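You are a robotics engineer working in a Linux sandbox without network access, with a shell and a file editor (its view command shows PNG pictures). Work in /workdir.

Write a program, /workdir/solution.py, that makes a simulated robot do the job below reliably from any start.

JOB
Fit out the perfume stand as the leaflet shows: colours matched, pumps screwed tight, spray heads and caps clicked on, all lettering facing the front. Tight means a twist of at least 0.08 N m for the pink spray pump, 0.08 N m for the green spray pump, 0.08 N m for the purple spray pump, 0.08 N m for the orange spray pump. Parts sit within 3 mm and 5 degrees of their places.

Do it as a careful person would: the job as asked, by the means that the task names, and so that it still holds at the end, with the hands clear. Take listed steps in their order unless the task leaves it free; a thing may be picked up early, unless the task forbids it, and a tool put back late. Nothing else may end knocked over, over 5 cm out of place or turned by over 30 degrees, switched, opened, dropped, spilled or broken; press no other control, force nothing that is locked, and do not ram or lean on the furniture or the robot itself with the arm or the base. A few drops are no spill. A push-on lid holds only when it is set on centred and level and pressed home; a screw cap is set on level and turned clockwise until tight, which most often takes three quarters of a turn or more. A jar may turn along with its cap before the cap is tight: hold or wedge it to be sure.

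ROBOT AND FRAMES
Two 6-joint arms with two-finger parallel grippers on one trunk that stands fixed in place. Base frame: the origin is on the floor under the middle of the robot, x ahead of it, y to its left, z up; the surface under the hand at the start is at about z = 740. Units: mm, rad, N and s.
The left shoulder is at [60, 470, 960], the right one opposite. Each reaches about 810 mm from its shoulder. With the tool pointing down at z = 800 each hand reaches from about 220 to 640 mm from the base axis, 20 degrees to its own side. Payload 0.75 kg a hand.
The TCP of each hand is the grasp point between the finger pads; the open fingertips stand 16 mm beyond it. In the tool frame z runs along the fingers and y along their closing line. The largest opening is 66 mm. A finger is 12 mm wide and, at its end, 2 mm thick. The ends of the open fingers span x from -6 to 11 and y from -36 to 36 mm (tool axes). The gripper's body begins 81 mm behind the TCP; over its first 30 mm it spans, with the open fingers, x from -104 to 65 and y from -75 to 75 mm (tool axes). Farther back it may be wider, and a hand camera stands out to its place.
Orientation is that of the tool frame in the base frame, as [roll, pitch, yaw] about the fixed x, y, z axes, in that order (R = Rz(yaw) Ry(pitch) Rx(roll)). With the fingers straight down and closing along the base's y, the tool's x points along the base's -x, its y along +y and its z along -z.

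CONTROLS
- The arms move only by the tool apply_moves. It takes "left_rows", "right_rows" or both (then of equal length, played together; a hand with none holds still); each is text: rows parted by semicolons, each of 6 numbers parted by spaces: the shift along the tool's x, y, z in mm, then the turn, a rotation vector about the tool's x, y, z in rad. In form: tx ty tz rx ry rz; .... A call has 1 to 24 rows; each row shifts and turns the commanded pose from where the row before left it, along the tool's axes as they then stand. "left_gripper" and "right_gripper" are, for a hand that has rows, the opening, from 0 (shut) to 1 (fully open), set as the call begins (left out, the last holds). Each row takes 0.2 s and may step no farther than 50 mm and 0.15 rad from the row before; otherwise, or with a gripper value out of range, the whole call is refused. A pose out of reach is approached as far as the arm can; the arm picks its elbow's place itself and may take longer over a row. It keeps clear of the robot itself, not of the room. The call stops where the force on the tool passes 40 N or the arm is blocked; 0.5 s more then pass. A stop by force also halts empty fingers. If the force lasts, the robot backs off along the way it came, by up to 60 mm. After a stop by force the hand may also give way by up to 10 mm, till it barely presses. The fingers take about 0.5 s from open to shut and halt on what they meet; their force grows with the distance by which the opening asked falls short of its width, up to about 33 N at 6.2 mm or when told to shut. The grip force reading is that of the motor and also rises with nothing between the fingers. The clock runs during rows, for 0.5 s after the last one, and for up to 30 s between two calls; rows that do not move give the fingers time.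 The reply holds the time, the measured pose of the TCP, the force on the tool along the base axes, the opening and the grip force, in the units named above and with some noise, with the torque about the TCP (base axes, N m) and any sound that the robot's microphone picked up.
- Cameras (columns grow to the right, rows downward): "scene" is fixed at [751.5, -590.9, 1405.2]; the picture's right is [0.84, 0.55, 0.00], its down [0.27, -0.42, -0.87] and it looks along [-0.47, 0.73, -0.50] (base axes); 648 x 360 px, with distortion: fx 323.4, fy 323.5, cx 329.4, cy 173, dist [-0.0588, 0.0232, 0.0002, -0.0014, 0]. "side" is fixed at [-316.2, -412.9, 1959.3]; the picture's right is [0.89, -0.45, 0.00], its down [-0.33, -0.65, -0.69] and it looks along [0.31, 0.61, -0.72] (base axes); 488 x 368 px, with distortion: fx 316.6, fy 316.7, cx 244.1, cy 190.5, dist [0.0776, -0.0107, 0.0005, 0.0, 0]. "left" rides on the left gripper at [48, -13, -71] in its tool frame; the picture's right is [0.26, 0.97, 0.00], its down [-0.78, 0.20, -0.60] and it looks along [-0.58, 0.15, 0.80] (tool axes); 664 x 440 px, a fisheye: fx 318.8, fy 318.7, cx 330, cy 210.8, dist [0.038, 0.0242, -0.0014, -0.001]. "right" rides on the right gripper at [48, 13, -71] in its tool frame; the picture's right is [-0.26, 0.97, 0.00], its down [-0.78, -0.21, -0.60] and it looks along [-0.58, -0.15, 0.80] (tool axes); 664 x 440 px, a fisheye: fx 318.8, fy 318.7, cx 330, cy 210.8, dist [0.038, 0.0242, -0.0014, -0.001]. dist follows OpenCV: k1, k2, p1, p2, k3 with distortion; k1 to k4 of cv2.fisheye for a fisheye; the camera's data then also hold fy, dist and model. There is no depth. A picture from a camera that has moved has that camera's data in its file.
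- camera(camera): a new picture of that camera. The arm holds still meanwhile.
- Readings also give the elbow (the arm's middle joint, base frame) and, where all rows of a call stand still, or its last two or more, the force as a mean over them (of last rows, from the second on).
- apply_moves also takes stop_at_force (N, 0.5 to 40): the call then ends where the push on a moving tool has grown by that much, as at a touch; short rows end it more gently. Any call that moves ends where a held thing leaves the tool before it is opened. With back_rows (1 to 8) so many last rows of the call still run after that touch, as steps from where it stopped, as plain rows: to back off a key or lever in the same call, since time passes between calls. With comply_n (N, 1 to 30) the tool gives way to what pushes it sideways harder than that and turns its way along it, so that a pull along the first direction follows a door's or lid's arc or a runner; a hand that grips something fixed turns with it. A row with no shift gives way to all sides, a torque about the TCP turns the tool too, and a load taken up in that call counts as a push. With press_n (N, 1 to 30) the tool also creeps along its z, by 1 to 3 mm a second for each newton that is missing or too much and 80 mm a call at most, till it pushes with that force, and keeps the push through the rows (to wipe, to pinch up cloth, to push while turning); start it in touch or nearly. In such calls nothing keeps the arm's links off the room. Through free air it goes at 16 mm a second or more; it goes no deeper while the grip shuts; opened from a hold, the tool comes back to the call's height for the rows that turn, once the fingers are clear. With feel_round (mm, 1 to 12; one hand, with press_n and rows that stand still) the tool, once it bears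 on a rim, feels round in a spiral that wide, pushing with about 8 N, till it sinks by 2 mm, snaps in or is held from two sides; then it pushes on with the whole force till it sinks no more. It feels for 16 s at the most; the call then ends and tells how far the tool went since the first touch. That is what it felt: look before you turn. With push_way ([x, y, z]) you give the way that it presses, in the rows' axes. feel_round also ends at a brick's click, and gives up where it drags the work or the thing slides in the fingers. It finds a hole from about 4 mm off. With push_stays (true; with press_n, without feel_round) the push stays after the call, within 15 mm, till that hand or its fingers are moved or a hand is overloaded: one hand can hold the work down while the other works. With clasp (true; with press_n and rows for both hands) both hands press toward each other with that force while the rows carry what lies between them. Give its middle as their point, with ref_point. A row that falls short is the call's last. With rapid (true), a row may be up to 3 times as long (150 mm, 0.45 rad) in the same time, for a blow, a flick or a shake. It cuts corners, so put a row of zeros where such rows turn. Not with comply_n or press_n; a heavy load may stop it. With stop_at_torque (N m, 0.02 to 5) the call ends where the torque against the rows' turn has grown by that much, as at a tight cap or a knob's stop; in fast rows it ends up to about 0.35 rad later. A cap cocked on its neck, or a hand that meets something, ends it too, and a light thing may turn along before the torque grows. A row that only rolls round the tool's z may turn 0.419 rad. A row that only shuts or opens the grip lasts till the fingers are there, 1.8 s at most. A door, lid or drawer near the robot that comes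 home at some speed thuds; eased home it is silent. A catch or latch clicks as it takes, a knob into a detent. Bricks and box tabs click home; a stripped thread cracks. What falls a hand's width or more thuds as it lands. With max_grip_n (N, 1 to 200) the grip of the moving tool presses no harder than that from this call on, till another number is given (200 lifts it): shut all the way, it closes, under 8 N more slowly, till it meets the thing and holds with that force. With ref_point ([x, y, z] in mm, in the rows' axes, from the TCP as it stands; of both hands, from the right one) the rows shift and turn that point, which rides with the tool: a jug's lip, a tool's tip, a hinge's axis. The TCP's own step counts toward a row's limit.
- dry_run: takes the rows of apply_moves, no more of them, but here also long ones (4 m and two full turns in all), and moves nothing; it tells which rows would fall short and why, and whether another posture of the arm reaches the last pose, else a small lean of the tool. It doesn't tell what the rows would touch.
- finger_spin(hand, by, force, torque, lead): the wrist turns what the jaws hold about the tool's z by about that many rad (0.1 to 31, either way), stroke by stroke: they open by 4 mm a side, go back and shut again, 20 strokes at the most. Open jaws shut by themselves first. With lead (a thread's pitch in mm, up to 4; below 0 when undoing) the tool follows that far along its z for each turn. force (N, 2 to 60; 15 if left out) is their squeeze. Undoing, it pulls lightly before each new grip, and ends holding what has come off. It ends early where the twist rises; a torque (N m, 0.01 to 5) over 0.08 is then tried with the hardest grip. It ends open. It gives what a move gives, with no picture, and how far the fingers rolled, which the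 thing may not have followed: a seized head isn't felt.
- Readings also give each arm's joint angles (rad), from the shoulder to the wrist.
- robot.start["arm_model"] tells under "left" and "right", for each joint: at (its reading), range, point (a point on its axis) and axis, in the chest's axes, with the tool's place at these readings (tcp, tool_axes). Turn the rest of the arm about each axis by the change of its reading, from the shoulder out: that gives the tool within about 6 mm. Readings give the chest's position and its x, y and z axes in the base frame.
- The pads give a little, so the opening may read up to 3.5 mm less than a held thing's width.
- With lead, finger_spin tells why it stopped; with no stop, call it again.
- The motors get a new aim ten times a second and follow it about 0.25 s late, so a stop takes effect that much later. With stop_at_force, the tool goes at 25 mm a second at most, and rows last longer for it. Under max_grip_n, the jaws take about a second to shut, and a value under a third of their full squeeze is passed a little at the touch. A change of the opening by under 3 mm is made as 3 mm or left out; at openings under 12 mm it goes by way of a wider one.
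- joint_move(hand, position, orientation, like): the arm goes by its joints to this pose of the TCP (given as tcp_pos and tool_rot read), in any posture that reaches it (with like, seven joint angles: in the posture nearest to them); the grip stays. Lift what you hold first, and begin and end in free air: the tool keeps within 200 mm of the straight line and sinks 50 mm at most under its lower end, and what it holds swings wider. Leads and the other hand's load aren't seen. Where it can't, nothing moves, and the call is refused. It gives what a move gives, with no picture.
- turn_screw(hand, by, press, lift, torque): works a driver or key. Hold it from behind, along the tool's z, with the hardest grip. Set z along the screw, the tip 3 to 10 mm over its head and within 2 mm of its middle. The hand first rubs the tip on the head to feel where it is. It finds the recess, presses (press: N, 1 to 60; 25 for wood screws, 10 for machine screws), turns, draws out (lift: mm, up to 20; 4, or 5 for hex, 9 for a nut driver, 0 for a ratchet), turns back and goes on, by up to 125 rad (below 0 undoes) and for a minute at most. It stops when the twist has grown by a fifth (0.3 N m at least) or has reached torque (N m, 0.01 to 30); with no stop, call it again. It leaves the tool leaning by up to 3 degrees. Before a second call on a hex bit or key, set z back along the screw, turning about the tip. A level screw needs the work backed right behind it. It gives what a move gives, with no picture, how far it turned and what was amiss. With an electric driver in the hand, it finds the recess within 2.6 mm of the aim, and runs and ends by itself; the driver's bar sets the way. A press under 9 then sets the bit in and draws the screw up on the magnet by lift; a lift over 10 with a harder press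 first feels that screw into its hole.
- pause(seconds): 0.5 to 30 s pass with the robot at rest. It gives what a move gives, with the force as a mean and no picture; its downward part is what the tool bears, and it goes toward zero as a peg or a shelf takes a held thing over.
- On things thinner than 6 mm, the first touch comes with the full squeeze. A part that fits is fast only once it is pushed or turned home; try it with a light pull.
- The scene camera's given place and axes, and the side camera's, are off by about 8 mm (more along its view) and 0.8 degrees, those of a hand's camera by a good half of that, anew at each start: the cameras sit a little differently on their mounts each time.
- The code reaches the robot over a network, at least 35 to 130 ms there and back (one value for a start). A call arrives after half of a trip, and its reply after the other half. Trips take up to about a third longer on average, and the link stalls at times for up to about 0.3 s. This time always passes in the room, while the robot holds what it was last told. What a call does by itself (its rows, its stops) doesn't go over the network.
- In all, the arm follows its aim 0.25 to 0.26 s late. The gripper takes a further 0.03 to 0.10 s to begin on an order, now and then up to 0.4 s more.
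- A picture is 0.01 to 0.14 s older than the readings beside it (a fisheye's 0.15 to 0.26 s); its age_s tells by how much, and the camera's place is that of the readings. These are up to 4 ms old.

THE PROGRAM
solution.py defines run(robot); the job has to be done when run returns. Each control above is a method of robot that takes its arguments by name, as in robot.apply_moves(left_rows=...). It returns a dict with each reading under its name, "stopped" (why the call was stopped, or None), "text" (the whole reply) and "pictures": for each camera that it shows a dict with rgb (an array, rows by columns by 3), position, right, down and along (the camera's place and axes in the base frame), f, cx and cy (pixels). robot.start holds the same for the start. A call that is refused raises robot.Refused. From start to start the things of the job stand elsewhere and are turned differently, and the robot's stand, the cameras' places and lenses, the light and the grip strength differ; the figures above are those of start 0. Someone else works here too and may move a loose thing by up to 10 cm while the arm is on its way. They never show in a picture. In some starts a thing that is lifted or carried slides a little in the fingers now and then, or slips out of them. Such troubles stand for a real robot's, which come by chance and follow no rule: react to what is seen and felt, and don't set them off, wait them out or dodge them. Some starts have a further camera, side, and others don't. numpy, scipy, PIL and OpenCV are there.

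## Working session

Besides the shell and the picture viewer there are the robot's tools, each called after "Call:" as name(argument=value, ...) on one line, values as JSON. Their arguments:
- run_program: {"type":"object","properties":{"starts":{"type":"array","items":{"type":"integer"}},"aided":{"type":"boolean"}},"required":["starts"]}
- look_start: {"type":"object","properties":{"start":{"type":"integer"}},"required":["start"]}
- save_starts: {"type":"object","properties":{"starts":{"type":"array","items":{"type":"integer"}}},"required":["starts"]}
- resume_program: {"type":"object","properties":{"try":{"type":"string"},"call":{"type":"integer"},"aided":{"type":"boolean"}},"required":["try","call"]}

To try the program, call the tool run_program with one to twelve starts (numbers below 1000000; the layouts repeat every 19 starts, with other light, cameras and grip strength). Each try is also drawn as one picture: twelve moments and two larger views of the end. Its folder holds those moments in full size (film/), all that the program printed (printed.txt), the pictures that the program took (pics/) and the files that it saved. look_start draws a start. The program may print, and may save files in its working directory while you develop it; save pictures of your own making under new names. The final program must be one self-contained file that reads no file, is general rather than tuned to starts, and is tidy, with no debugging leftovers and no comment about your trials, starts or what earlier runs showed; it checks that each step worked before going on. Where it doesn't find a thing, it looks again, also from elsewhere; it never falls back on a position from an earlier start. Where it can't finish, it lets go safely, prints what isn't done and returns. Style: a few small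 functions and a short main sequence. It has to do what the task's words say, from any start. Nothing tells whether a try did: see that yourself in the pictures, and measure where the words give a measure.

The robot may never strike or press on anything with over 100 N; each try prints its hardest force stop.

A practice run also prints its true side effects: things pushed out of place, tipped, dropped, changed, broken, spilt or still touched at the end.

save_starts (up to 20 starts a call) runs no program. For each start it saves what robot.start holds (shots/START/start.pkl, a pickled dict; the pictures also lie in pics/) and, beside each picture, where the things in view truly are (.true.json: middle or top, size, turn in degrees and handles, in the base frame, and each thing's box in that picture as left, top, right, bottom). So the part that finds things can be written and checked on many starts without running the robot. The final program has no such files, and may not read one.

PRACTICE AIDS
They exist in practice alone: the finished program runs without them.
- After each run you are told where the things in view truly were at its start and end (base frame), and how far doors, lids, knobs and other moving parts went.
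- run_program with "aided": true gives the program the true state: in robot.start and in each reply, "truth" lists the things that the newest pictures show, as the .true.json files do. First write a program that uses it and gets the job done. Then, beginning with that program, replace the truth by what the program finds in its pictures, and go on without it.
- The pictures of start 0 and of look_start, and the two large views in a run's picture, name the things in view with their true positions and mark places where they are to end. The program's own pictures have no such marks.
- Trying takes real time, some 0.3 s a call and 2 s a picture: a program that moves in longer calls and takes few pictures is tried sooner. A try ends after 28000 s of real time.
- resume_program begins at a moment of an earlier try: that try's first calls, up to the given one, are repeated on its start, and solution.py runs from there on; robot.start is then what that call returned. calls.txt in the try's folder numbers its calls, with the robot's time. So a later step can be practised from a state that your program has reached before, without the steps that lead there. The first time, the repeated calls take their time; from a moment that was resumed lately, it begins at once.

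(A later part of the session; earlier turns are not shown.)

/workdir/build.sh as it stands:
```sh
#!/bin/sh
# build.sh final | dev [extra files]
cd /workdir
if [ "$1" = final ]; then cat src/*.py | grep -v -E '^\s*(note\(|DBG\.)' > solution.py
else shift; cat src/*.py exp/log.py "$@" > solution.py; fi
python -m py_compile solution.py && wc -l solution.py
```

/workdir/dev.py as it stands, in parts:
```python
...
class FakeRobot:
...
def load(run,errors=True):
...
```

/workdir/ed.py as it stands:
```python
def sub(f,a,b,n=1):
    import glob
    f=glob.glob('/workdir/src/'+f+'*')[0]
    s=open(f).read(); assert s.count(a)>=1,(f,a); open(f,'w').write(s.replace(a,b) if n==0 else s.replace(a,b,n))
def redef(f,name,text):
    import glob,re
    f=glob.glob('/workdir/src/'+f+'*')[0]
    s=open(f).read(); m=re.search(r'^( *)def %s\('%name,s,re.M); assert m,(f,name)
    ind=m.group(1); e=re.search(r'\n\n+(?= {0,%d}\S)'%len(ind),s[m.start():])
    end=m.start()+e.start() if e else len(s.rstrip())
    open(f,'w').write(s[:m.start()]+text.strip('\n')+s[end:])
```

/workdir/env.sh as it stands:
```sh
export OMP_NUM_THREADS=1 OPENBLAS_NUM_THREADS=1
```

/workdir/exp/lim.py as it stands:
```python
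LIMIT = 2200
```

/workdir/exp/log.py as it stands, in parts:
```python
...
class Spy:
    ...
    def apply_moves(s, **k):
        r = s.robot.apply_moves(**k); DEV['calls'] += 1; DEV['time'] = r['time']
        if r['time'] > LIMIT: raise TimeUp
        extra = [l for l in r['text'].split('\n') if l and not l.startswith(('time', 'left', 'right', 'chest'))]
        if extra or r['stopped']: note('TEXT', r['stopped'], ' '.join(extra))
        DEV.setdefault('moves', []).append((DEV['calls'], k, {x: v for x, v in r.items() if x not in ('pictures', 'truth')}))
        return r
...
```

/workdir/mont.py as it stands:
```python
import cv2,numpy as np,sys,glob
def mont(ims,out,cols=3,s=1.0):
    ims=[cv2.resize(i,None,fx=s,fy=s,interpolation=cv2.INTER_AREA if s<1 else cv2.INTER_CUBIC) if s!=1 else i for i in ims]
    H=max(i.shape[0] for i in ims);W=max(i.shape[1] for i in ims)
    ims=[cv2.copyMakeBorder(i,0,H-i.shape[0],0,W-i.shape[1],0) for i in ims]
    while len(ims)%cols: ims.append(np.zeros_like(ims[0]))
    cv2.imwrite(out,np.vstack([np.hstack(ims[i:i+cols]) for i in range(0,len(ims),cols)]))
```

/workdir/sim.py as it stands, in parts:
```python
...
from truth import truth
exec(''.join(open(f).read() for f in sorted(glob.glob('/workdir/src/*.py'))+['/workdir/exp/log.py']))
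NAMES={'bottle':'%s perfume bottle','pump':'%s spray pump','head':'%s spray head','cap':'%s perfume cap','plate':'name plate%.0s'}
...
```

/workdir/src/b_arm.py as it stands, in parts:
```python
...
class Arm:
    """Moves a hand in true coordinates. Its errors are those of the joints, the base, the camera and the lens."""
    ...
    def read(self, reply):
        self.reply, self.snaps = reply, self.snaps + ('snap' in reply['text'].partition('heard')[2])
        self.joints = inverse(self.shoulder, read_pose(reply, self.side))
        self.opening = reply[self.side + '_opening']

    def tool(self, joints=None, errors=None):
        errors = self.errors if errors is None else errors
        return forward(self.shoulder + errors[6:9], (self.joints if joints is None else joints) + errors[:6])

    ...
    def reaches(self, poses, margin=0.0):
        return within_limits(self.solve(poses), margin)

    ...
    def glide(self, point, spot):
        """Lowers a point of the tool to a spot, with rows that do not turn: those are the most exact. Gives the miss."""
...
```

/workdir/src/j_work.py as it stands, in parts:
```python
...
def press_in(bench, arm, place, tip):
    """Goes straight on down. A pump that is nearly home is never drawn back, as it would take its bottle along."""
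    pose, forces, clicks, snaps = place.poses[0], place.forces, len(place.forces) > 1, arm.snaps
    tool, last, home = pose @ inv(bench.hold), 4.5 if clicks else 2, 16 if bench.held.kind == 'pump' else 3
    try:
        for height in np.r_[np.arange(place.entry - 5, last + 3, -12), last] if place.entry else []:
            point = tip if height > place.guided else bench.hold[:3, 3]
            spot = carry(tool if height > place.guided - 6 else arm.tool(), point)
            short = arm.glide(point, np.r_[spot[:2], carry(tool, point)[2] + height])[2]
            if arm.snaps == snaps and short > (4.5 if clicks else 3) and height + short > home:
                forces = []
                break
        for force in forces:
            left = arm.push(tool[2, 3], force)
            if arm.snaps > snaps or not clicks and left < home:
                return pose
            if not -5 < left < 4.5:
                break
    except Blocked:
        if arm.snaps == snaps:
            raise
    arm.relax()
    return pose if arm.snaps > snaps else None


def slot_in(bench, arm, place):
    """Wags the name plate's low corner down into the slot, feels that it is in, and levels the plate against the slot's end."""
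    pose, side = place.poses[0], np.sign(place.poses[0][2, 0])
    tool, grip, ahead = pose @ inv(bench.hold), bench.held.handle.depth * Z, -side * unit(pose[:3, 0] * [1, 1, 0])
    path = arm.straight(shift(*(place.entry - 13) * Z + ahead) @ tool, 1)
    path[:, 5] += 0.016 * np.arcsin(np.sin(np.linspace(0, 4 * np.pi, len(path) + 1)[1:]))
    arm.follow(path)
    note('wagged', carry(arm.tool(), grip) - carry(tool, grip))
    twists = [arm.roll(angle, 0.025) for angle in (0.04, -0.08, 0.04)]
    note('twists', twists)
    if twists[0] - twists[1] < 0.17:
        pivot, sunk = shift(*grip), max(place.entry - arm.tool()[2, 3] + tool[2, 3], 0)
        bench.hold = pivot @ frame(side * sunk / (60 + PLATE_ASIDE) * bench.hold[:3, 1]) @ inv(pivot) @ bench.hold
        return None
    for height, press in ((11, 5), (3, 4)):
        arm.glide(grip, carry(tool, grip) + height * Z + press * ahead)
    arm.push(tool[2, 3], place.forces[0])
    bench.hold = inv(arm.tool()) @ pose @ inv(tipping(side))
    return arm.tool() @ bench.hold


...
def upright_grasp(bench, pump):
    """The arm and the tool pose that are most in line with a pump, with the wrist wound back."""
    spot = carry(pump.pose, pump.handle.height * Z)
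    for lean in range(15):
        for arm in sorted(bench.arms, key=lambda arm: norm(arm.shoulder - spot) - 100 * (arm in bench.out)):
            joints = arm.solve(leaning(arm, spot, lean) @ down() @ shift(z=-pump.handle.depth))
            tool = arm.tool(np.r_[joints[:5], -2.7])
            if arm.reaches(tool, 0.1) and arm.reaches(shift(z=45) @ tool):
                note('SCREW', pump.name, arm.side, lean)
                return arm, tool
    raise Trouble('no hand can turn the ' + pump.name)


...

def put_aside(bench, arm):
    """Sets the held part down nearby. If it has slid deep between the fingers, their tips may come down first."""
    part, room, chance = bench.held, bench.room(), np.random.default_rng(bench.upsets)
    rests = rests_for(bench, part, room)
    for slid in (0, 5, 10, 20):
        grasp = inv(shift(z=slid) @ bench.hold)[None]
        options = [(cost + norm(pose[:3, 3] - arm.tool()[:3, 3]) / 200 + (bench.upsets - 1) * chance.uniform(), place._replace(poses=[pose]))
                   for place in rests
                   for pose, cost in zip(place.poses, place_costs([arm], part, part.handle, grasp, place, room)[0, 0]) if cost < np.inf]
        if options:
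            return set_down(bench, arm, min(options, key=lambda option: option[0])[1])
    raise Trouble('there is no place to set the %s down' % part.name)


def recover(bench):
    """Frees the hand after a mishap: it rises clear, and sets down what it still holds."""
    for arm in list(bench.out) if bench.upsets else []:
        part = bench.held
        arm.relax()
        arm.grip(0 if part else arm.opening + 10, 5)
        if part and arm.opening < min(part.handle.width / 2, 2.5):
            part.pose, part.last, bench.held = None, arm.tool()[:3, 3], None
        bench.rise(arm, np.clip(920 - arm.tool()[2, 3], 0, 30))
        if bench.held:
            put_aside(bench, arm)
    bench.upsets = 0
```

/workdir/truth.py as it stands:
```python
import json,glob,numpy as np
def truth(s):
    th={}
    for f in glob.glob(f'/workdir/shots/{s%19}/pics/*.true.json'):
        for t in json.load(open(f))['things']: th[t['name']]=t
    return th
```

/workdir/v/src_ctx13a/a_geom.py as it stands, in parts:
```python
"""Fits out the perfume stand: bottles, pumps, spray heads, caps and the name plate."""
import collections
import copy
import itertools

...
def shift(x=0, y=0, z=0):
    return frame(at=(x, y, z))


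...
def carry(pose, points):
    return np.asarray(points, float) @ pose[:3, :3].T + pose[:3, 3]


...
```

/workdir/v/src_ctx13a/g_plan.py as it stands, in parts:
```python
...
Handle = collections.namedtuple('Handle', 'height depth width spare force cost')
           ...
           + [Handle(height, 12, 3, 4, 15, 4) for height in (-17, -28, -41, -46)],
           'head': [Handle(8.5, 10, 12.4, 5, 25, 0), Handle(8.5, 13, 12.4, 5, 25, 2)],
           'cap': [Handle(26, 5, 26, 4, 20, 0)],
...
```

```bash
cd /workdir && . ./env.sh && cat > e1.py <<'E'
from ed import *
sub('j_',"if not -5 < left < 4.5:","if not -5 < left < 3:")
sub('j_',"""            put_aside(bench, arm)
    bench.upsets = 0""","""            put_aside(bench, arm)
            part.pose = None
    bench.upsets = 0""")
sub('j_','''it rises clear, and sets down what it still holds."""''','''it rises clear, and sets down what it still holds, which then has to be found anew."""''')
sub('g_',"[Handle(8.5, 10, 12.4, 5, 25, 0), Handle(8.5, 13, 12.4, 5, 25, 2)]","[Handle(8.5, 10, 12.4, 5, 200, 0), Handle(8.5, 13, 12.4, 5, 200, 2)]")
E
python e1.py; awk '/TRANSFER gold plate/{f=1} f{print}' runs/024_start170/trace.txt | cut -c1-170 | sed 's/  */ /g' | head -100
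```

```text
c708 t1070 v143 TRANSFER gold plate left lean [15.01 4. ] True [362.06 -57.3 753.43]
c713 t1080 v145 locate gold plate [-1.35 1.14 -1.12] [-0. -0.05 0.32] 2.46
c715 t1083 v145 lead [ 0.61 -1.74 17.74]
c716 t1084 v145 glide [ -2.74 6.05 -11.9 ] [-1.24 0.13 -0.97]
c717 t1085 v145 glide [ 1.41 1.39 -7.03] [-0.35 0.54 0.77]
c718 t1087 v145 grip 2.00 32.10
c723 t1096 v147 stand [-1.69 0.56 -1.58] [ 0.05 0.03 -0.08] 0.59 113
c726 t1099 v148 lead [ 1.89 -0.71 16.63]
c727 t1100 v148 glide [-1.64 -0.12 -8.6 ] [ 0.05 -1.52 -0.11]
c728 t1101 v148 glide [ 1.78 3.09 -5.77] [-1.55 2.04 -3.44]
c729 t1102 v148 glide [ 2.15 -3.65 1.82] [ 0.16 -0.08 0.89]
c730 t1106 v148 wagged [ 1.47 -0.33 14.34]
c733 t1109 v148 twists (0.21 -0.21 0.15)
c734 t1110 v148 glide [ 4.45 -3.34 0.43] [-2.71 0.49 1.7 ]
c735 t1111 v148 TEXT stopped in row 3 (left hand): the force on the tool passed its limit at 40 N (the readings are from after the stop); the commanded pose is now the me
c735 t1111 v148 TROUBLE the left arm was stopped in row 3 (left hand): the force on the tool passed its limit at 40 N (the readings are from after the stop); the commande
c736 t1112 v148 TEXT None stops so far: 1, the hardest at 40 N
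c737 t1114 v148 TEXT None stops so far: 1, the hardest at 40 N
c738 t1116 v148 TEXT None stops so far: 1, the hardest at 40 N
c739 t1120 v148 TEXT None stops so far: 1, the hardest at 40 N
c741 t1121 v149 TEXT None stops so far: 1, the hardest at 40 N
c741 t1121 v149 lead [ 0.92 -1.87 18.03]
c742 t1122 v149 TEXT None stops so far: 1, the hardest at 40 N
c742 t1122 v149 glide [ -0.65 1.11 -10.1 ] [ 1.62 -0.45 -1.48]
c743 t1123 v149 TEXT None stops so far: 1, the hardest at 40 N
c743 t1123 v149 glide [-2.69 0.78 -6.53] [-1.02 0.35 0.3 ]
c744 t1124 v149 TEXT None stops so far: 1, the hardest at 40 N
c744 t1124 v149 glide [ 4.53 -3. 1.4 ] [-0.09 -0.65 0.9 ]
c745 t1128 v149 TEXT None stops so far: 1, the hardest at 40 N
c745 t1128 v149 wagged [-0.47 0.94 14.22]
c746 t1128 v149 TEXT None stops so far: 1, the hardest at 40 N
c747 t1130 v149 TEXT None stops so far: 1, the hardest at 40 N
c748 t1131 v149 TEXT None stops so far: 1, the hardest at 40 N
c748 t1131 v149 twists (0.02 -0.03 -0.02)
c748 t1131 v149 TROUBLE the gold plate does not go into its rest 
c749 t1132 v149 TEXT None stops so far: 1, the hardest at 40 N
c750 t1133 v149 TEXT None stops so far: 1, the hardest at 40 N
c751 t1135 v149 TEXT None stops so far: 1, the hardest at 40 N
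c752 t1136 v149 TEXT None stops so far: 1, the hardest at 40 N
c754 t1137 v150 TEXT None stops so far: 1, the hardest at 40 N
c754 t1137 v150 lead [ 3.53 -2.08 19.65]
c755 t1138 v150 TEXT None stops so far: 1, the hardest at 40 N
c755 t1138 v150 glide [ -3.87 1.41 -11.65] [-2.22 0.65 -0.36]
c756 t1139 v150 TEXT None stops so far: 1, the hardest at 40 N
c756 t1139 v150 glide [ 6.2 -3.78 -5.85] [-1.17 0.15 -0.2 ]
c757 t1140 v150 TEXT None stops so far: 1, the hardest at 40 N
c757 t1140 v150 glide [ 1.05 -0.05 -0.3 ] [ 0.59 0.62 -0.92]
c758 t1143 v150 TEXT None stops so far: 1, the hardest at 40 N
c758 t1143 v150 wagged [ 0.45 -0.56 16.59]
c759 t1144 v150 TEXT None stops so far: 1, the hardest at 40 N
c760 t1146 v150 TEXT None stops so far: 1, the hardest at 40 N
c761 t1147 v150 TEXT None stops so far: 1, the hardest at 40 N
c761 t1147 v150 twists (0.05 -0.03 0.10)
c761 t1147 v150 TROUBLE the gold plate does not go into its rest 
c762 t1148 v150 TEXT None stops so far: 1, the hardest at 40 N
c763 t1149 v150 TEXT None stops so far: 1, the hardest at 40 N
c764 t1151 v150 TEXT None stops so far: 1, the hardest at 40 N
c765 t1152 v150 TEXT None stops so far: 1, the hardest at 40 N
c767 t1153 v151 TEXT None stops so far: 1, the hardest at 40 N
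c767 t1153 v151 lead [ 1.79 -1.77 18.8 ]
c768 t1154 v151 TEXT None stops so far: 1, the hardest at 40 N
c768 t1154 v151 glide [ -7.19 3.76 -13.2 ] [ 0.07 1.71 -0.49]
c769 t1155 v151 TEXT None stops so far: 1, the hardest at 40 N
c769 t1155 v151 glide [-1.02 -1.05 -7.57] [-0.1 -0.31 0.31]
c770 t1159 v151 TEXT None stops so far: 1, the hardest at 40 N
c770 t1159 v151 wagged [-0.3 1.12 15.87]
c771 t1160 v151 TEXT None stops so far: 1, the hardest at 40 N
c772 t1161 v151 TEXT None stops so far: 1, the hardest at 40 N
c773 t1162 v151 TEXT None stops so far: 1, the hardest at 40 N
c773 t1162 v151 twists (0.12 -0.26 0.01)
c774 t1163 v151 TEXT None stops so far: 1, the hardest at 40 N
c774 t1163 v151 glide [ 0.32 3.69 -4.71] [-0.01 -3.49 2.11]
c775 t1164 v151 TEXT None stops so far: 1, the hardest at 40 N
c775 t1164 v151 glide [-0.8 2.31 -9.91] [ 0.05 0.45 -0.5 ]
c776 t1166 v151 TEXT None stops so far: 1, the hardest at 40 N
c776 t1166 v151 push 3 -0.01 (-0.10 -1.60 17.00) 0
c777 t1166 v151 TEXT None stops so far: 1, the hardest at 40 N
c778 t1168 v151 TEXT None stops so far: 1, the hardest at 40 N
c779 t1169 v151 TEXT None stops so far: 1, the hardest at 40 N
c779 t1169 v151 plan 5.80
c779 t1169 v151 TRANSFER gold plate left lean [15.01 4. ] True [360.41 -56.75 751.84]
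c780 t1172 v151 TEXT None stops so far: 1, the hardest at 40 N
c782 t1173 v152 TEXT None stops so far: 1, the hardest at 40 N
c783 t1173 v153 locate gold plate [0.86 4.54 0.09] [ 0.01 -0. 0.03] 2.73
c784 t1175 v153 TEXT None stops so far: 1, the hardest at 40 N
c785 t1176 v153 TEXT None stops so far: 1, the hardest at 40 N
c785 t1176 v153 lead [ 0.44 -1.65 16.88]
c786 t1177 v153 TEXT None stops so far: 1, the hardest at 40 N
c786 t1177 v153 glide [ -2.95 5.67 -11.03] [ 1.45 -0.33 -0.93]
c787 t1178 v153 TEXT None stops so far: 1, the hardest at 40 N
c787 t1178 v153 glide [-3.29 0.39 -7.05] [0.29 0.47 0.3 ]
c788 t1180 v153 TEXT None stops so far: 1, the hardest at 40 N
c788 t1180 v153 grip 2.00 33.00
c789 t1182 v153 TEXT None stops so far: 1, the hardest at 40 N
c790 t1186 v153 TEXT None stops so far: 1, the hardest at 40 N
c792 t1189 v154 TEXT None stops so far: 1, the hardest at 40 N
c793 t1189 v155 stand [ 0.04 -0.05 0.06] [ 0.12 0.07 -0.03] 0.59 113
c794 t1191 v155 TEXT None stops so far: 1, the hardest at 40 N
c796 t1192 v156 TEXT None stops so far: 1, the hardest at 40 N
c796 t1192 v156 lead [ 0.42 -2.03 17.02]
```

```bash
cd /workdir && . ./env.sh && python - <<'E'
from ed import *
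s=open('exp/log.py').read().replace("('time', 'left', 'right', 'chest')","('time', 'left', 'right', 'chest', 'stops so far')")
open('exp/log.py','w').write(s)
E
grep -v "stops so far: ., the hardest at 40 N$" runs/024_start170/trace.txt | grep -v "TEXT None stops" | awk '/^c796/{f=1} f{print}' | cut -c1-130 | sed 's/  */ /g' | grep -v -E " (lead|plan) " | head -50; cat > t78.py <<'E'
from dev import *
run,lo,hi=sys.argv[1],int(sys.argv[2]),int(sys.argv[3])
D=pickle.load(open(f'runs/{run}/dev.pkl','rb'))
arms={h:Arm(FakeRobot(D['start']),h) for h in ('left','right')}
for a,e in zip(arms.values(),D['errors']): a.errors=e
for c,k,r in D['moves']:
    if lo<=c<=hi:
        side='left' if 'left_rows' in k else 'right';a=arms[side];a.read(r)
        print(c,side,len(k[side+'_rows'].split(';')),'tool',a.tool()[:3,3],'q',a.joints,'F',np.array(r[side+'_contact_force']),'T',np.array(r[side+'_wrist_torque']),r[side+'_opening'],(r['stopped'] or '')[:20])
E
python t78.py 024_start170 726 737
```

```text
c797 t1193 v156 glide [ 1.32 4.33 -6.79] [ 1.39 -2.75 5.66]
c798 t1194 v156 glide [ -3.84 1.8 -11.81] [-0.22 1.71 -1.69]
c799 t1195 v156 glide [ 0.51 -2.32 -3.33] [-0.17 1.82 -4.71]
c800 t1198 v156 wagged [ 3.54 -1.89 18.87]
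c803 t1201 v156 twists (0.38 -0.07 0.19)
c804 t1202 v156 glide [ 0.81 1.95 -4.7 ] [-1.97 0.53 2.64]
c805 t1204 v156 TEXT stopped in row 3 (left hand): the force on the tool passed its limit at 40 N (the readings are from after the
c805 t1204 v156 TROUBLE the left arm was stopped in row 3 (left hand): the force on the tool passed its limit at 40 N (the reading
c812 t1214 v157 glide [ -3.75 9.05 -13.89] [-0.3 -0.04 -0.95]
c813 t1216 v157 glide [-0.51 0.86 -7.1 ] [-0.32 1.07 0.29]
c814 t1216 v157 glide [ 1.31 -5.65 1.31] [ 0.64 -1.13 -0.52]
c815 t1220 v157 wagged [-1.6 0.62 15.29]
c818 t1223 v157 twists (0.01 0.00 0.03)
c818 t1223 v157 TROUBLE the gold plate does not go into its rest 
c825 t1231 v158 glide [ -6.75 5.58 -14. ] [-0.98 0.94 -1.16]
c826 t1232 v158 glide [ 0.15 -0.18 -6.91] [ 0.1 -0.55 -0.76]
c827 t1236 v158 wagged [ 2.77 -2.02 16.15]
c830 t1239 v158 twists (0.06 -0.14 0.06)
c831 t1240 v158 glide [-3.42 8.34 0.59] [-2.52 2.02 -0.48]
c832 t1242 v158 glide [ 2.47 -3.93 -12.92] [0.1 0.74 1.68]
c833 t1243 v158 push 3 0.84 (-1.30 -0.60 12.40) 0
c836 t1247 v158 TRANSFER gold plate left lean [14.85 4. ] True [360.46 -56.8 751.9 ]
c840 t1251 v160 locate gold plate [ 2.27 2.31 -2.04] [ 0.01 -0. 0.34] 2.82
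c843 t1255 v160 glide [-2.09 0.01 -9.91] [-0.49 0.53 -0.88]
c844 t1256 v160 glide [-0.05 0.49 -7.14] [-0.32 0.23 0.76]
c845 t1258 v160 grip 2.00 32.90
c850 t1266 v162 stand [0.51 0.16 1.01] [ 0.2 -0.03 -0.04] 0.74 108
c854 t1270 v163 glide [-2.31 -0.08 -9.96] [ 0.56 -0.96 0.93]
c855 t1271 v163 glide [-1.22 1.77 -8.88] [-0.99 0.04 -1.23]
c856 t1275 v163 wagged [-0.76 -2.16 16.92]
c859 t1278 v163 twists (0.11 -0.11 0.00)
c860 t1279 v163 glide [ 6.8 -1.36 -2.4 ] [-3.61 1.32 -1.79]
c861 t1280 v163 glide [ 2.66 -1.05 -6.26] [-2.65 0.36 2.35]
c862 t1281 v163 push 3 4.19 (-5.20 4.00 22.80) 0
c867 t1289 v164 plate 1 [0. 0. 0. 0. 1. 0. 0. 0. 0.] (7.00 2.02 2.09)
c868 t1295 v164 END cpu 77.01 ()
726 left 1 tool [327.17 -43.92 836.3 ] q [-1.13  0.95  0.81  0.13  1.39  2.4 ] F [-0.1  1.3  3.4] T [0.22 0.22 0.09] 2.0 
727 left 3 tool [325.84 -45.36 827.55] q [-1.13  0.96  0.82  0.13  1.37  2.4 ] F [ 1.7 -1.4  4.3] T [0.27 0.2  0.  ] 2.0 
728 left 3 tool [323.94 -41.18 816.64] q [-1.13  0.96  0.86  0.13  1.34  2.4 ] F [ 2.3 -6.3  2.1] T [0.23 0.2  0.05] 2.0 
729 left 1 tool [325.57 -43.18 820.3 ] q [-1.13  0.96  0.84  0.13  1.35  2.4 ] F [-10.1  19.7   0.5] T [-0.24 -0.09  0.  ] 2.0 
730 left 16 tool [326.79 -43.28 804.31] q [-1.13  0.98  0.87  0.13  1.3   2.39] F [ 2.4 -5.1  5.2] T [ 0.21 -0.18  0.11] 2.0 
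731 left 2 tool [327.66 -42.39 804.12] q [-1.13  0.98  0.86  0.13  1.31  2.42] F [-9.4 19.8  3.7] T [-0.35 -0.32  0.21] 2.2 
732 left 4 tool [327.3  -43.51 804.01] q [-1.13  0.98  0.85  0.13  1.31  2.37] F [-8.  17.5  3. ] T [-0.28 -0.32 -0.21] 2.0 
733 left 2 tool [327.13 -43.3  802.54] q [-1.13  0.98  0.86  0.13  1.3   2.39] F [ 3.1 -6.4  4.6] T [ 0.17 -0.11  0.15] 2.0 
734 left 1 tool [327.4  -44.4  802.69] q [-1.13  1.    0.83  0.12  1.33  2.4 ] F [-14.3  25.9   5.7] T [-0.28 -0.45  0.1 ] 2.2 
735 left 3 tool [326.77 -43.63 795.94] q [-1.13  1.02  0.8   0.12  1.35  2.4 ] F [ 0.5 -0.3  4. ] T [-0.5  -0.2   0.03] 2.0 stopped in row 3 (le
736 left 2 tool [326.65 -43.53 796.11] q [-1.13  1.02  0.8   0.12  1.36  2.4 ] F [-3.1  8.4 -0.7] T [-0.32 -0.16 -0.06] 2.0 
737 left 5 tool [326.64 -43.53 796.41] q [-1.13  1.02  0.8   0.12  1.36  2.4 ] F [-3.   6.7 -2.7] T [-0.19 -0.17 -0.07] 2.0 
```

```bash
cd /workdir && . ./env.sh && cat > e1.py <<'E'
from ed import *
sub('j_',"""    for height, press in ((11, 5), (3, 4)):
        arm.glide(grip, carry(tool, grip) + height * Z + press * ahead)
""","""    with contextlib.suppress(Blocked):  # A stiff, outstretched arm is stopped by the slot's end.
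        for height, press in ((11, 5), (3, 4)):
            arm.glide(grip, carry(tool, grip) + height * Z + press * ahead)
""")
sub('a_',"import collections\n","import collections\nimport contextlib\n")
E
python e1.py; awk '/TRANSFER purple cap/{f=1} f{print}' runs/024_start168/trace.txt | cut -c1-150 | sed 's/  */ /g' | grep -v -E " (lead|plan|stand) " | cut -d' ' -f1,4- | head -90
```

```text
c527 TRANSFER purple cap right lean [29.88 59.97] True [311.01 -37.31 810.07]
c532 locate purple cap [-0.5 0.21 -0.5 ] [-0.45 0.11 -1.76] 1.94
c535 glide [ 5.18 5.3 -8.76] [-0.68 0.22 0.22]
c536 glide [ 1.81 -0.44 -8.22] [0.47 0.4 0.99]
c537 grip 26.00 18.90
c543 hold purple cap [-0.33 0.03 -1.05] [-0.27 -1.15 0.02] [ 0.59 0.44 0.42 0.49 0.43 0.44 0.02 -0.06 -0.04] 169 26.00
c543 stack purple head [-0.14 1.07 -0.47] 0.92 0.96 25
c545 hold purple cap [ 0.04 -0.04 0.06] [0.12 0.08 0.01] [ 0.6 0.45 0.55 0.51 0.47 0.52 -0.04 0.47 -0.02] 82 25.80
c547 glide [ -1.07 -4.47 -13.33] [0.28 0.39 0.53]
c548 glide [-0.98 -0.9 -8.45] [ 0.18 0.12 -0.74]
c549 glide [-0.9 0.38 -6.23] [-0.33 -0.32 0.53]
c550 glide [ 2.88 3.46 -9.51] [ 0.24 0.45 -0.93]
c551 glide [-0.13 0.22 -9.57] [0.13 1.81 3.73]
c552 push 9 6.23 (-11.10 -8.10 28.00) 6
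c558 hold purple cap [-0.25 0.31 -0.9 ] [-0.01 -3.25 0.01] [ 0.57 0.48 0.45 0.48 0.47 -0.04 0.04 -0.03 -0.06] 173 26.20
c558 stack purple head [-0.04 -0.36 -0.18] 0.86 0.89 27
c560 hold purple cap [-0.12 -0.13 -0.16] [0.04 0.42 0.01] [ 0.6 0.45 0.5 0.52 0.45 0.5 -0.01 -0.05 -0. ] 90 26.20
c562 glide [ 5.14 0.72 -6.84] [-0.64 -0.33 -0.8 ]
c563 glide [ 1.73 1.11 -7.25] [-0.05 -0.12 -0.14]
c564 glide [-4.49 -1.32 -9.73] [0.61 0.08 0.84]
c565 glide [ 2.5 2.67 -9.89] [-0.03 0.48 1.29]
c566 glide [ -0.12 0.24 -11.8 ] [ 2.58 2.26 12.19]
c572 hold purple cap [0.25 0.1 0.28] [-0.14 -0.51 0.03] [0.65] 170 26.20
c572 stack purple head [ 0.05 -0.4 0.19] 0.88 0.91 22
c574 hold purple cap [-0.16 -0.12 -0.19] [0.04 0.48 0.01] [ 0.59 0.45 0.49 0.48 0.45 0.47 -0.02 -0.04 -0. ] 92 26.20
c576 glide [ 3.91 3.87 -5.45] [-0.85 -0.37 -0.12]
c577 glide [ 3.29 0.02 -7.82] [-0.33 0.25 0.14]
c578 glide [ 0.55 0.3 -6.66] [ 0.15 0.19 -0.29]
c579 glide [ -1.97 0.8 -11.33] [0.19 0.03 1.06]
c580 glide [ 0.76 0.54 -11.53] [ 2.35 2.16 11.47]
c586 hold purple cap [0.2 0.11 0.24] [-0.1 -0.65 0.03] [0.63] 168 26.20
c586 stack purple head [ 0.01 0.29 -0.28] 0.83 0.91 22
c588 hold purple cap [-0.14 -0.09 -0.17] [0.04 0.59 0.01] [0.61] 88 26.20
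c590 glide [ 3.97 3.5 -6.63] [-0.12 0.35 0.43]
c591 glide [ 2.47 -0.66 -8.44] [-0.37 0.53 0.19]
c592 glide [ 0.45 -0.43 -7.16] [-0.25 -0.19 -0.64]
c593 glide [ 0.06 0.47 -11.37] [-0.25 -0.09 1.01]
c594 glide [ -0.16 0.27 -11.53] [ 3.42 2.77 12.31]
c600 hold purple cap [0.12 0.08 0.16] [-0.02 -0.78 0.03] [0.64] 170 26.20
c600 stack purple head [-0.02 -0.13 0.03] 0.79 0.91 23
c602 hold purple cap [-0.07 -0.13 -0.13] [0.08 0.28 0.01] [ 0.59 0.45 0.47 0.46 0.45 0.47 -0.01 -0.06 0.01] 94 26.20
c604 glide [ 3.97 3.35 -6.99] [-0.85 0.03 0.57]
c605 glide [ 2.91 -0.18 -8.58] [-0.17 0.66 -0.47]
c606 glide [-0.41 -1.08 -6.59] [-0.2 0.38 -0. ]
c607 glide [ 2.06 1.04 -10.97] [1.1 0.69 2.86]
c608 glide [ -0.3 0.37 -13.38] [ 3.68 3.1 13.96]
c610 TROUBLE the purple cap does not go into its seat 
c616 hold purple cap [-1.18 -0.22 0.91] [ 0.01 -1.55 0.68] [0.81] 112 26.20
c618 glide [ 1.11 2.36 -8.25] [-0.3 0.04 -0.4 ]
c619 glide [ 0.73 1.17 -7.35] [-0.08 0.47 0.5 ]
c620 push 2 -0.17 (-5.70 -5.40 5.00) 6
c623 TRANSFER purple cap right lean [39.72 50. ] True [310.86 -38.42 809.46]
c627 locate purple cap [ 0.11 0.8 -0.34] [ 0.47 -0.02 -0.31] 1.23
c630 glide [ 3.64 3.55 -5.45] [-0.47 -0.54 -0.34]
c631 glide [ 3.08 -0.44 -7.62] [-0.85 0. 0.68]
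c632 grip 26.20 18.80
c638 hold purple cap [-0.23 0.24 -0.37] [ 0.51 -0.61 0.03] [0.62] 174 26.20
c638 stack purple head [0.29 0.38 0.2 ] 0.77 0.86 43
c640 hold purple cap [-0.4 -0. -0.34] [ 0.19 -0.88 0. ] [0.72] 72 26.20
c642 glide [-3.09 0.35 -9.67] [-0.93 0.69 -0.06]
c643 glide [ 1.61 -2.1 -7.4 ] [-0.2 -0.18 -0.02]
c644 glide [ 3.32 3.8 -3.04] [-0.26 -0.16 -0.56]
c645 glide [ 0.2 -0.33 -11.85] [0.08 0.54 0.31]
c646 glide [ 0.42 1.7 -9.69] [-0.03 0.54 1.18]
c647 push 9 1.48 (-2.20 -1.90 13.60) 6
c648 TEXT None heard: snap
c648 push 13 -0.49 (4.40 4.60 19.10) 7
c651 TRANSFER orange cap right lean [0.02 0.04] True [286.01 -89.48 809.85]
c656 locate orange cap [ 7.54 8.47 -2.11] [0.01 0.04 1.94] 1.28
c659 glide [ -2.77 -6.16 -12.05] [ 0.12 0.75 -0.6 ]
c660 glide [-0.82 -1.59 -7.36] [ 0.1 -0.15 0.01]
c661 grip 25.80 19.20
c666 hold orange cap [ 0.61 0.13 -0.61] [-0.07 0.41 -0.02] [0.89] 178 25.80
c666 stack orange head [-0.53 -0.67 -0.06] 0.62 1.00 6
c668 hold orange cap [-0.07 0.03 0.11] [0.12 0.38 0. ] [1.] 65 25.80
c670 glide [ 1.25 -0.91 -9.41] [ 0.17 1.24 -0.38]
c671 glide [-0.77 -2.15 -7.58] [-0.79 0.03 -0.76]
c672 glide [ 0.77 -0.14 -6.25] [-0.37 0.02 -0.16]
c673 glide [ 0.26 -0.18 -11.83] [0.2 0.11 0.65]
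c674 glide [ -0.43 0.04 -11.14] [ 0.05 0.55 -0.34]
c675 TEXT None heard: snap
c675 push 9 -1.92 (3.20 6.10 12.20) 8
c678 TRANSFER gold plate left lean [ 0.08 11. ] True [288.27 10.15 754. ]
c683 locate gold plate [-0.26 1.27 1.73] [-0.01 0.05 -0. ] 2.30
c686 glide [-3.42 -1.06 -8.91] [-0.3 -0.2 0.41]
c687 glide [ 0.24 1.86 -8.26] [-0.39 -0.27 -0.05]
c688 grip 2.00 32.30
c697 glide [ -2.92 4.94 -13.25] [ 0.63 -1.19 1.09]
c698 glide [-1.24 2.47 -9.33] [-0.1 0.16 -0.75]
c699 wagged [-0.26 -0.16 16.77]
```

```bash
cd /workdir && for s in 161 153 154 152; do echo == $s; grep -v "TEXT None stops" runs/024_start$s/trace.txt | grep -B7 -E "TROUBLE.*(did not get|stopped in row|no free way|its rest)" | cut -c1-135 | sed 's/  */ /g' | cut -d' ' -f1,4- | head -40; done
```

```text
== 161
c486 glide [ 1.52 1.19 -11.57] [ 0.71 -0.37 3.43]
c487 glide [-0.63 0.75 -9.49] [ 1.67 -0.99 1.03]
c488 glide [-2.77 -0.47 0.11] [-0.2 0.92 -3.83]
c490 lead [ 0.28 0.36 10.49]
c491 glide [ 1.06 -2.23 1.53] [ 0.14 -0.63 -0.18]
c492 glide [ 1.04 3.12 -5.56] [ 1.04 -2.16 5.61]
c493 glide [-0.21 1.29 -0.39] [-0.35 0.07 -1.83]
c494 TROUBLE the left hand did not get to its place 
c497 SCREW purple pump left 6
c502 stand [-0.37 0.15 0.12] [-0.1 0.08 0.02] 0.81 139
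c502 stack purple pump [-0.03 -0.3 -0.13] 0.52 0.67 49
c504 lead [ 1.06 -1.85 19.45]
c505 glide [ -0.81 1.54 -10.02] [-1.71 3.01 -8.76]
c506 glide [ 0.11 -3.74 -1.67] [ 2.14 -1.24 8.06]
c506 TROUBLE the left hand did not get to its place 
--
c559 stroke 569.62 0.33 18.60 [ 0.89 -3.37 -2.28] 
c561 SCREW purple pump left 5
c567 stand [0.57 0.18 0.26] [-0.12 0.23 -0.09] 0.99 175
c567 stack purple pump [ 0.08 -0.17 -0.33] 0.59 0.87 68
c569 lead [ 1.73 0.2 17.66]
c570 glide [-1.46 -0.85 -9.57] [ -1.37 1.18 -10.67]
c571 glide [3.72 0.27 3.67] [ 0.78 -1.79 8.16]
c571 TROUBLE the left hand did not get to its place 
== 153
c227 glide [-0.9 -0.96 -8.52] [0.75 0.3 0.46]
c228 grip 18.70 22.00
c231 hold green pump [-0.48 -0.29 1.18] [ 0.33 -0.55 0. ] [0.81] 85 18.70
c232 lead [ 2.11 2.55 18.65]
c233 glide [-1.37 -1.97 -9.71] [-2.13 -0.81 -2.53]
c234 glide [ 3.38 1.27 -2.39] [ 0.37 -0.75 0.78]
c235 glide [-3.04 1.29 -8.05] [2.68 1.91 3.27]
c235 TROUBLE the green pump does not go into its rest 
== 154
c78 TRANSFER pink bottle right lean [15.54 15. ] True [476.86 -33.43 750. ]
c83 locate pink bottle [-0.11 -0.89 1.2 ] [0.06 0.04 0.61] 2.03
c85 lead [-0.76 0.44 16.09]
c86 glide [ 1.86 1.63 -8.38] [-0.05 0.21 0.29]
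c87 glide [ -1.77 -5.4 -11.23] [0.58 0.97 0.36]
c88 grip 31.30 23.30
c90 TEXT stopped in row 12 (right hand): the held thing left the tool; the commanded pose is now the measured one stopped in r
c90 TROUBLE the right arm was stopped in row 12 (right hand): the held thing left the tool; the commanded pose is now the meas
--
c451 grip 18.40 33.20
c452 stroke 303.32 0.03 18.20 [ 1.89 1.29 -2.13] 
c457 lead [-0.12 -0.52 14.84]
c458 glide [ 2.19 1.57 -6.85] [-0.13 -0.22 -0.36]
c459 glide [-0.15 0.99 -6.67] [-0.17 0.07 -0.97]
c460 grip 18.20 32.80
c461 TEXT stopped in row 21 (left hand): the held thing left the tool; the commanded pose is now the measured one stopped in 
c461 TROUBLE the left arm was stopped in row 21 (left hand): the held thing left the tool; the commanded pose is now the meas
== 152
c630 TEXT None heard: snap
c635 hold green cap [-0.14 0.18 -3.13] [-0.01 -8.93 0.01] [ 0.33 0.4 0.11 -0.07 -0.1 -0.01 -0.06 -0.07 -0.06] 239 25.9
c635 stand [-0.27 -0.19 0.15] [-0.07 0.08 -0.04] 0.69 133
c635 stack green head [-0.4 0.85 -0.93] 0.08 0.05 41
c643 stand again [ 0.32 0.45 -0.95] 0.52
c643 stack green head [ 0.71 -1.15 -0.05] 0.09 0.00 0
c645 hold green cap [-0.22 0.23 -3.18] [-0.03 -9.96 -0.01] [ 0.34 0.4 0.06 -0.05 -0.06 0.05 -0.05 -0.05 -0.09] 108 25.9
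c645 TROUBLE the right hand finds no free way 
c650 hold green cap [-0. -0. 0.] [ 0. -0. -0.] [ 0. -0.1 -0.04 -0.1 -0.1 -0.04 -0.1 -0.1 -0.03] 66 25.90
c651 TEXT stopped in row 3 (right hand): the force on the tool passed its limit at 45 N (the readings are from after the sto
c651 TROUBLE the right arm was stopped in row 3 (right hand): the force on the tool passed its limit at 45 N (the readings a
c656 hold green cap [-0. -0. 0.] [ 0. -0. -0.] [ 0. -0.1 -0.04 -0.1 -0.1 -0.03 -0.1 -0.1 -0.03] 66 25.90
c658 hold green cap [-0. -0. 0.] [ 0. 0. -0.] [ 0. -0.1 -0.04 -0.1 -0.1 -0.03 -0.1 -0.1 -0.03] 66 25.90
c659 TEXT stopped in row 3 (right hand): the force on the tool passed its limit at 50 N (the readings are from after the sto
c659 TROUBLE the right arm was stopped in row 3 (right hand): the force on the tool passed its limit at 50 N (the readings a
c663 TEXT stopped in row 5 (right hand): the force on the tool passed its limit at 40 N (the readings are from after the sto
c663 TROUBLE the right arm was stopped in row 5 (right hand): the force on the tool passed its limit at 40 N (the readings a
c668 hold green cap [ 1.4 -0.39 0.98] [ 0.62 16. -0.07] [ 0.04 -0.09 0.04 -0.03 -0.1 0.04 -0.06 -0.03 -0.03] 104 25.9
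c670 hold green cap [ 1.35 -0.35 0.71] [ 0.57 16.13 -0.06] [ 0.03 -0.09 0.03 -0.06 -0.09 -0.03 -0.05 -0.04 -0.02] 104 25.9
c671 TEXT stopped in row 3 (right hand): the force on the tool passed its limit at 41 N (the readings are from after the sto
c671 TROUBLE the right arm was stopped in row 3 (right hand): the force on the tool passed its limit at 41 N (the readings a
c676 hold green cap [ 0.71 -0.43 -0.39] [0.3 2.01 0.01] [ 0.12 -0.1 0.03 0.01 -0.1 -0. 0. -0.03 0.02] 78 25.90
c677 TEXT stopped in row 3 (right hand): the force on the tool passed its limit at 40 N (the readings are from after the sto
c677 TROUBLE the right arm was stopped in row 3 (right hand): the force on the tool passed its limit at 40 N (the readings a
c682 hold green cap [ 0.82 -0.41 -0.46] [0.38 2.21 0.01] [ 0.1 -0.07 -0.02 -0.01 -0.07 0.02 -0.06 -0.08 0.03] 73 25.90
c684 hold green cap [ 0.8 -0.38 0.05] [0.34 1.82 0.01] [ 0.04 -0.08 -0.02 0. -0.07 0.02 -0.04 -0.08 0.04] 73 25.90
c685 TEXT stopped in row 2 (right hand): the force on the tool passed its limit at 47 N (the readings are from after the sto
c685 TROUBLE the right arm was stopped in row 2 (right hand): the force on the tool passed its limit at 47 N (the readings a
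c690 hold green cap [ 0.8 -0.29 -1.36] [0.49 2.6 0.03] [ 0.16 -0.06 -0.01 -0.01 -0.07 -0. -0.02 -0.1 0.04] 77 25.90
c691 TEXT stopped in row 3 (right hand): the force on the tool passed its limit at 40 N (the readings are from after the sto
c691 TROUBLE the right arm was stopped in row 3 (right hand): the force on the tool passed its limit at 40 N (the readings a
c696 hold green cap [1.67 0.15 3.9 ] [-0.17 3.97 0. ] [ 0.1 -0.1 0.02 0.01 -0.1 0.02 0. -0. 0.03] 107 25.90
c697 TEXT stopped in row 3 (right hand): the force on the tool passed its limit at 50 N (the readings are from after the sto
c697 TROUBLE the right arm was stopped in row 3 (right hand): the force on the tool passed its limit at 50 N (the readings a
c702 hold green cap [-0. -0. 0.] [ 0. 0. -0.] [ 0. -0.1 -0. -0.1 -0.1 -0.01 -0.01 -0.1 -0. ] 79 25.90
c703 TEXT stopped in row 3 (right hand): the force on the tool passed its limit at 40 N (the readings are from after the sto
c703 TROUBLE the right arm was stopped in row 3 (right hand): the force on the tool passed its limit at 40 N (the readings a
c708 hold green cap [1.18 0.67 3.15] [-0.2 4.08 -0.01] [ 0.08 -0.09 0.07 -0.01 -0.07 0.06 0.01 -0.01 0.05] 106 25.90
c710 hold green cap [1.05 0.39 4.21] [-0.22 2.94 -0.01] [ 0.07 -0.09 0.04 -0.02 -0.1 0.04 0.02 -0.01 0.03] 104 25.90
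c711 TEXT stopped in row 3 (right hand): the force on the tool passed its limit at 44 N (the readings are from after the sto
```

```bash
cd /workdir && . ./env.sh && cat > stat6.py <<'E'
import glob,re,sys,collections
out=collections.defaultdict(list)
for f in sorted(sum((glob.glob('runs/%s_*/trace.txt'%r) for r in sys.argv[1:]),[])):
    cur=None;jobs={}
    for l in open(f):
        w=l.split()
        if len(w)<4: continue
        if w[3]=='SCREW': cur=jobs.setdefault(w[4],dict(lean=int(w[7]),n=0,tr=[],tw=[],z=[]));cur['n']+=1
        elif w[3]=='TRANSFER': cur=None
        elif cur is not None:
            if w[3]=='TROUBLE': cur['tr'].append(' '.join(w[7:11]))
            if w[3]=='stroke': cur['tw'].append('%.0f:%s'%(float(w[4]),w[5]))
            if w[3]=='glide': cur['z'].append(float(l.replace(']',' ').split()[-1]))
    for c,j in jobs.items(): out[j['lean']].append((f[5:-10],c,j))
for k in sorted(out):
    v=out[k];print('lean',k,len(v),'calls',[x[2]['n'] for x in v] if k else collections.Counter(x[2]['n'] for x in v))
    for f,c,j in v:
        if j['tr'] or j['n']>2 or k>3: print('    ',f,c,j['tr'],' '.join(j['tw']),'zmax %.0f'%max(map(abs,j['z']+[0])))
E
python stat6.py 022 023 024
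```

```text
lean 0 124 calls Counter({1: 71, 2: 39, 3: 12, 8: 1, 4: 1})
     022_start104 pink [] 304:0.00 572:0.10 594:0.15 631:0.16 zmax 2
     022_start105 pink [] 304:0.04 572:0.11 594:0.07 631:0.20 zmax 3
     022_start105 purple [] 304:0.04 572:0.10 594:0.02 631:0.26 zmax 4
     022_start106 green ['cannot be carried to', 'cannot be carried to'] 304:-0.01 572:0.10 594:0.19 zmax 2
     022_start106 orange ['cannot be carried to', 'cannot be carried to', 'cannot be carried to', 'cannot be carried to', 'cannot be carried to', 'cannot be carried to'] 304:0.00 572:0.10 594:0.22 zmax 2
     022_start113 green [] 304:0.09 572:0.11 594:0.08 631:0.23 zmax 1
     022_start98 green [] 304:0.04 572:0.15 594:0.12 631:0.17 zmax 2
     022_start99 pink ['was stopped in row', 'was stopped in row', 'was stopped in row', 'was stopped in row', 'was stopped in row', 'was stopped in row', 'was stopped in row'] 304:0.01 572:0.23 zmax 5
     022_start99 green [] 304:0.05 572:0.13 594:0.12 631:0.23 zmax 1
     023_start121 purple [] 303:0.04 571:0.02 592:0.08 627:0.36 zmax 5
     023_start121 orange [] 303:0.06 571:0.04 592:0.14 626:0.27 zmax 7
     023_start130 orange [] 303:0.05 571:0.11 592:0.13 627:0.26 zmax 1
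     024_start152 pink [] 303:-0.02 571:0.12 592:0.05 628:0.15 688:0.25 zmax 3
     024_start152 green [] 303:0.12 571:0.05 592:0.12 627:0.26 zmax 3
     024_start152 purple [] 303:0.01 570:0.15 591:0.12 626:0.33 zmax 3
     024_start157 pink [] 303:0.09 570:0.11 591:0.15 626:0.37 zmax 2
lean 2 1 calls [2]
lean 4 4 calls [1, 1, 1, 2]
     022_start97 pink [] 304:0.05 572:0.17 zmax 6
     023_start128 green [] 303:0.02 570:0.27 zmax 2
     023_start129 orange [] 303:0.05 570:0.25 zmax 2
     024_start154 pink [] 303:0.07 572:-0.07 593:0.21 zmax 5
lean 5 4 calls [1, 3, 2, 1]
     022_start104 orange [] 304:0.04 572:0.19 zmax 2
     023_start123 purple ['did not get to', 'not close well on'] 303:0.06 570:0.28 zmax 9
     023_start123 orange [] 303:0.04 571:0.03 592:0.16 zmax 3
     024_start161 orange [] 303:0.06 570:0.33 zmax 2
lean 6 8 calls [1, 1, 3, 2, 1, 1, 1, 4]
     022_start103 orange [] 304:-0.02 572:0.27 zmax 15
     022_start104 purple [] 304:0.07 572:0.16 zmax 5
     022_start106 pink [] 304:0.03 572:0.11 594:0.06 631:0.27 zmax 6
     023_start125 pink [] 303:-0.02 571:0.06 592:0.17 zmax 6
     023_start144 pink [] 303:0.04 571:0.22 zmax 3
     023_start163 pink [] 303:-0.01 571:0.18 zmax 5
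     024_start160 orange [] 303:0.01 571:0.18 zmax 6
     024_start161 purple ['did not get to', 'did not get to', 'did not get to'] 303:0.01 571:0.20 zmax 11
lean 7 2 calls [3, 3]
     022_start97 green [] 304:0.04 572:0.14 594:0.03 631:0.18 zmax 5
     024_start154 green ['was stopped in row'] 303:0.03 592:0.05 627:0.30 zmax 4
```

```bash
cd /workdir && . ./env.sh && cat > e1.py <<'E'
from ed import *
sub('j_',"            if arm.reaches(tool, 0.1) and arm.reaches(shift(z=45) @ tool):","            if arm.reaches(tool, 0.1) and arm.reaches(shift(z=45) @ tool) and joints[2] > 0.52 + 0.07 * min(pump.mishaps, 3):")
sub('j_','''with the wrist wound back."""''','''with the wrist wound back. Mishaps bend the elbow more."""''')
E
python e1.py; cat allsim.sh; ./build.sh dev exp/lim.py; timeout 560 ./allsim.sh q "11" "10" 2>&1 | tail -12 | cut -c1-250
```

```text
#!/bin/sh
# allsim.sh mode "list1" "list2"
cd /workdir; . ./env.sh
timeout 570 python sim.py $1 $2 > v/o1.txt 2>&1 & timeout 570 python sim.py $1 $3 > v/o2.txt 2>&1; wait
cat v/o1.txt v/o2.txt | grep -v "Not done: nothing" | sed "s/('finger hits', '\(green\|purple\) cap')//" | cut -c1-260 | uniq -c
1925 solution.py
      1 the purple head does not go into its seat
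      1 11 calls 751 views 145 sim s 1079 cpu 59 BAD [] WARN {}
      1 10 calls 609 views 119 sim s 890 cpu 44 BAD [('gold plate', array([ 3.6, -2.5,  9.8]))] WARN set()
```

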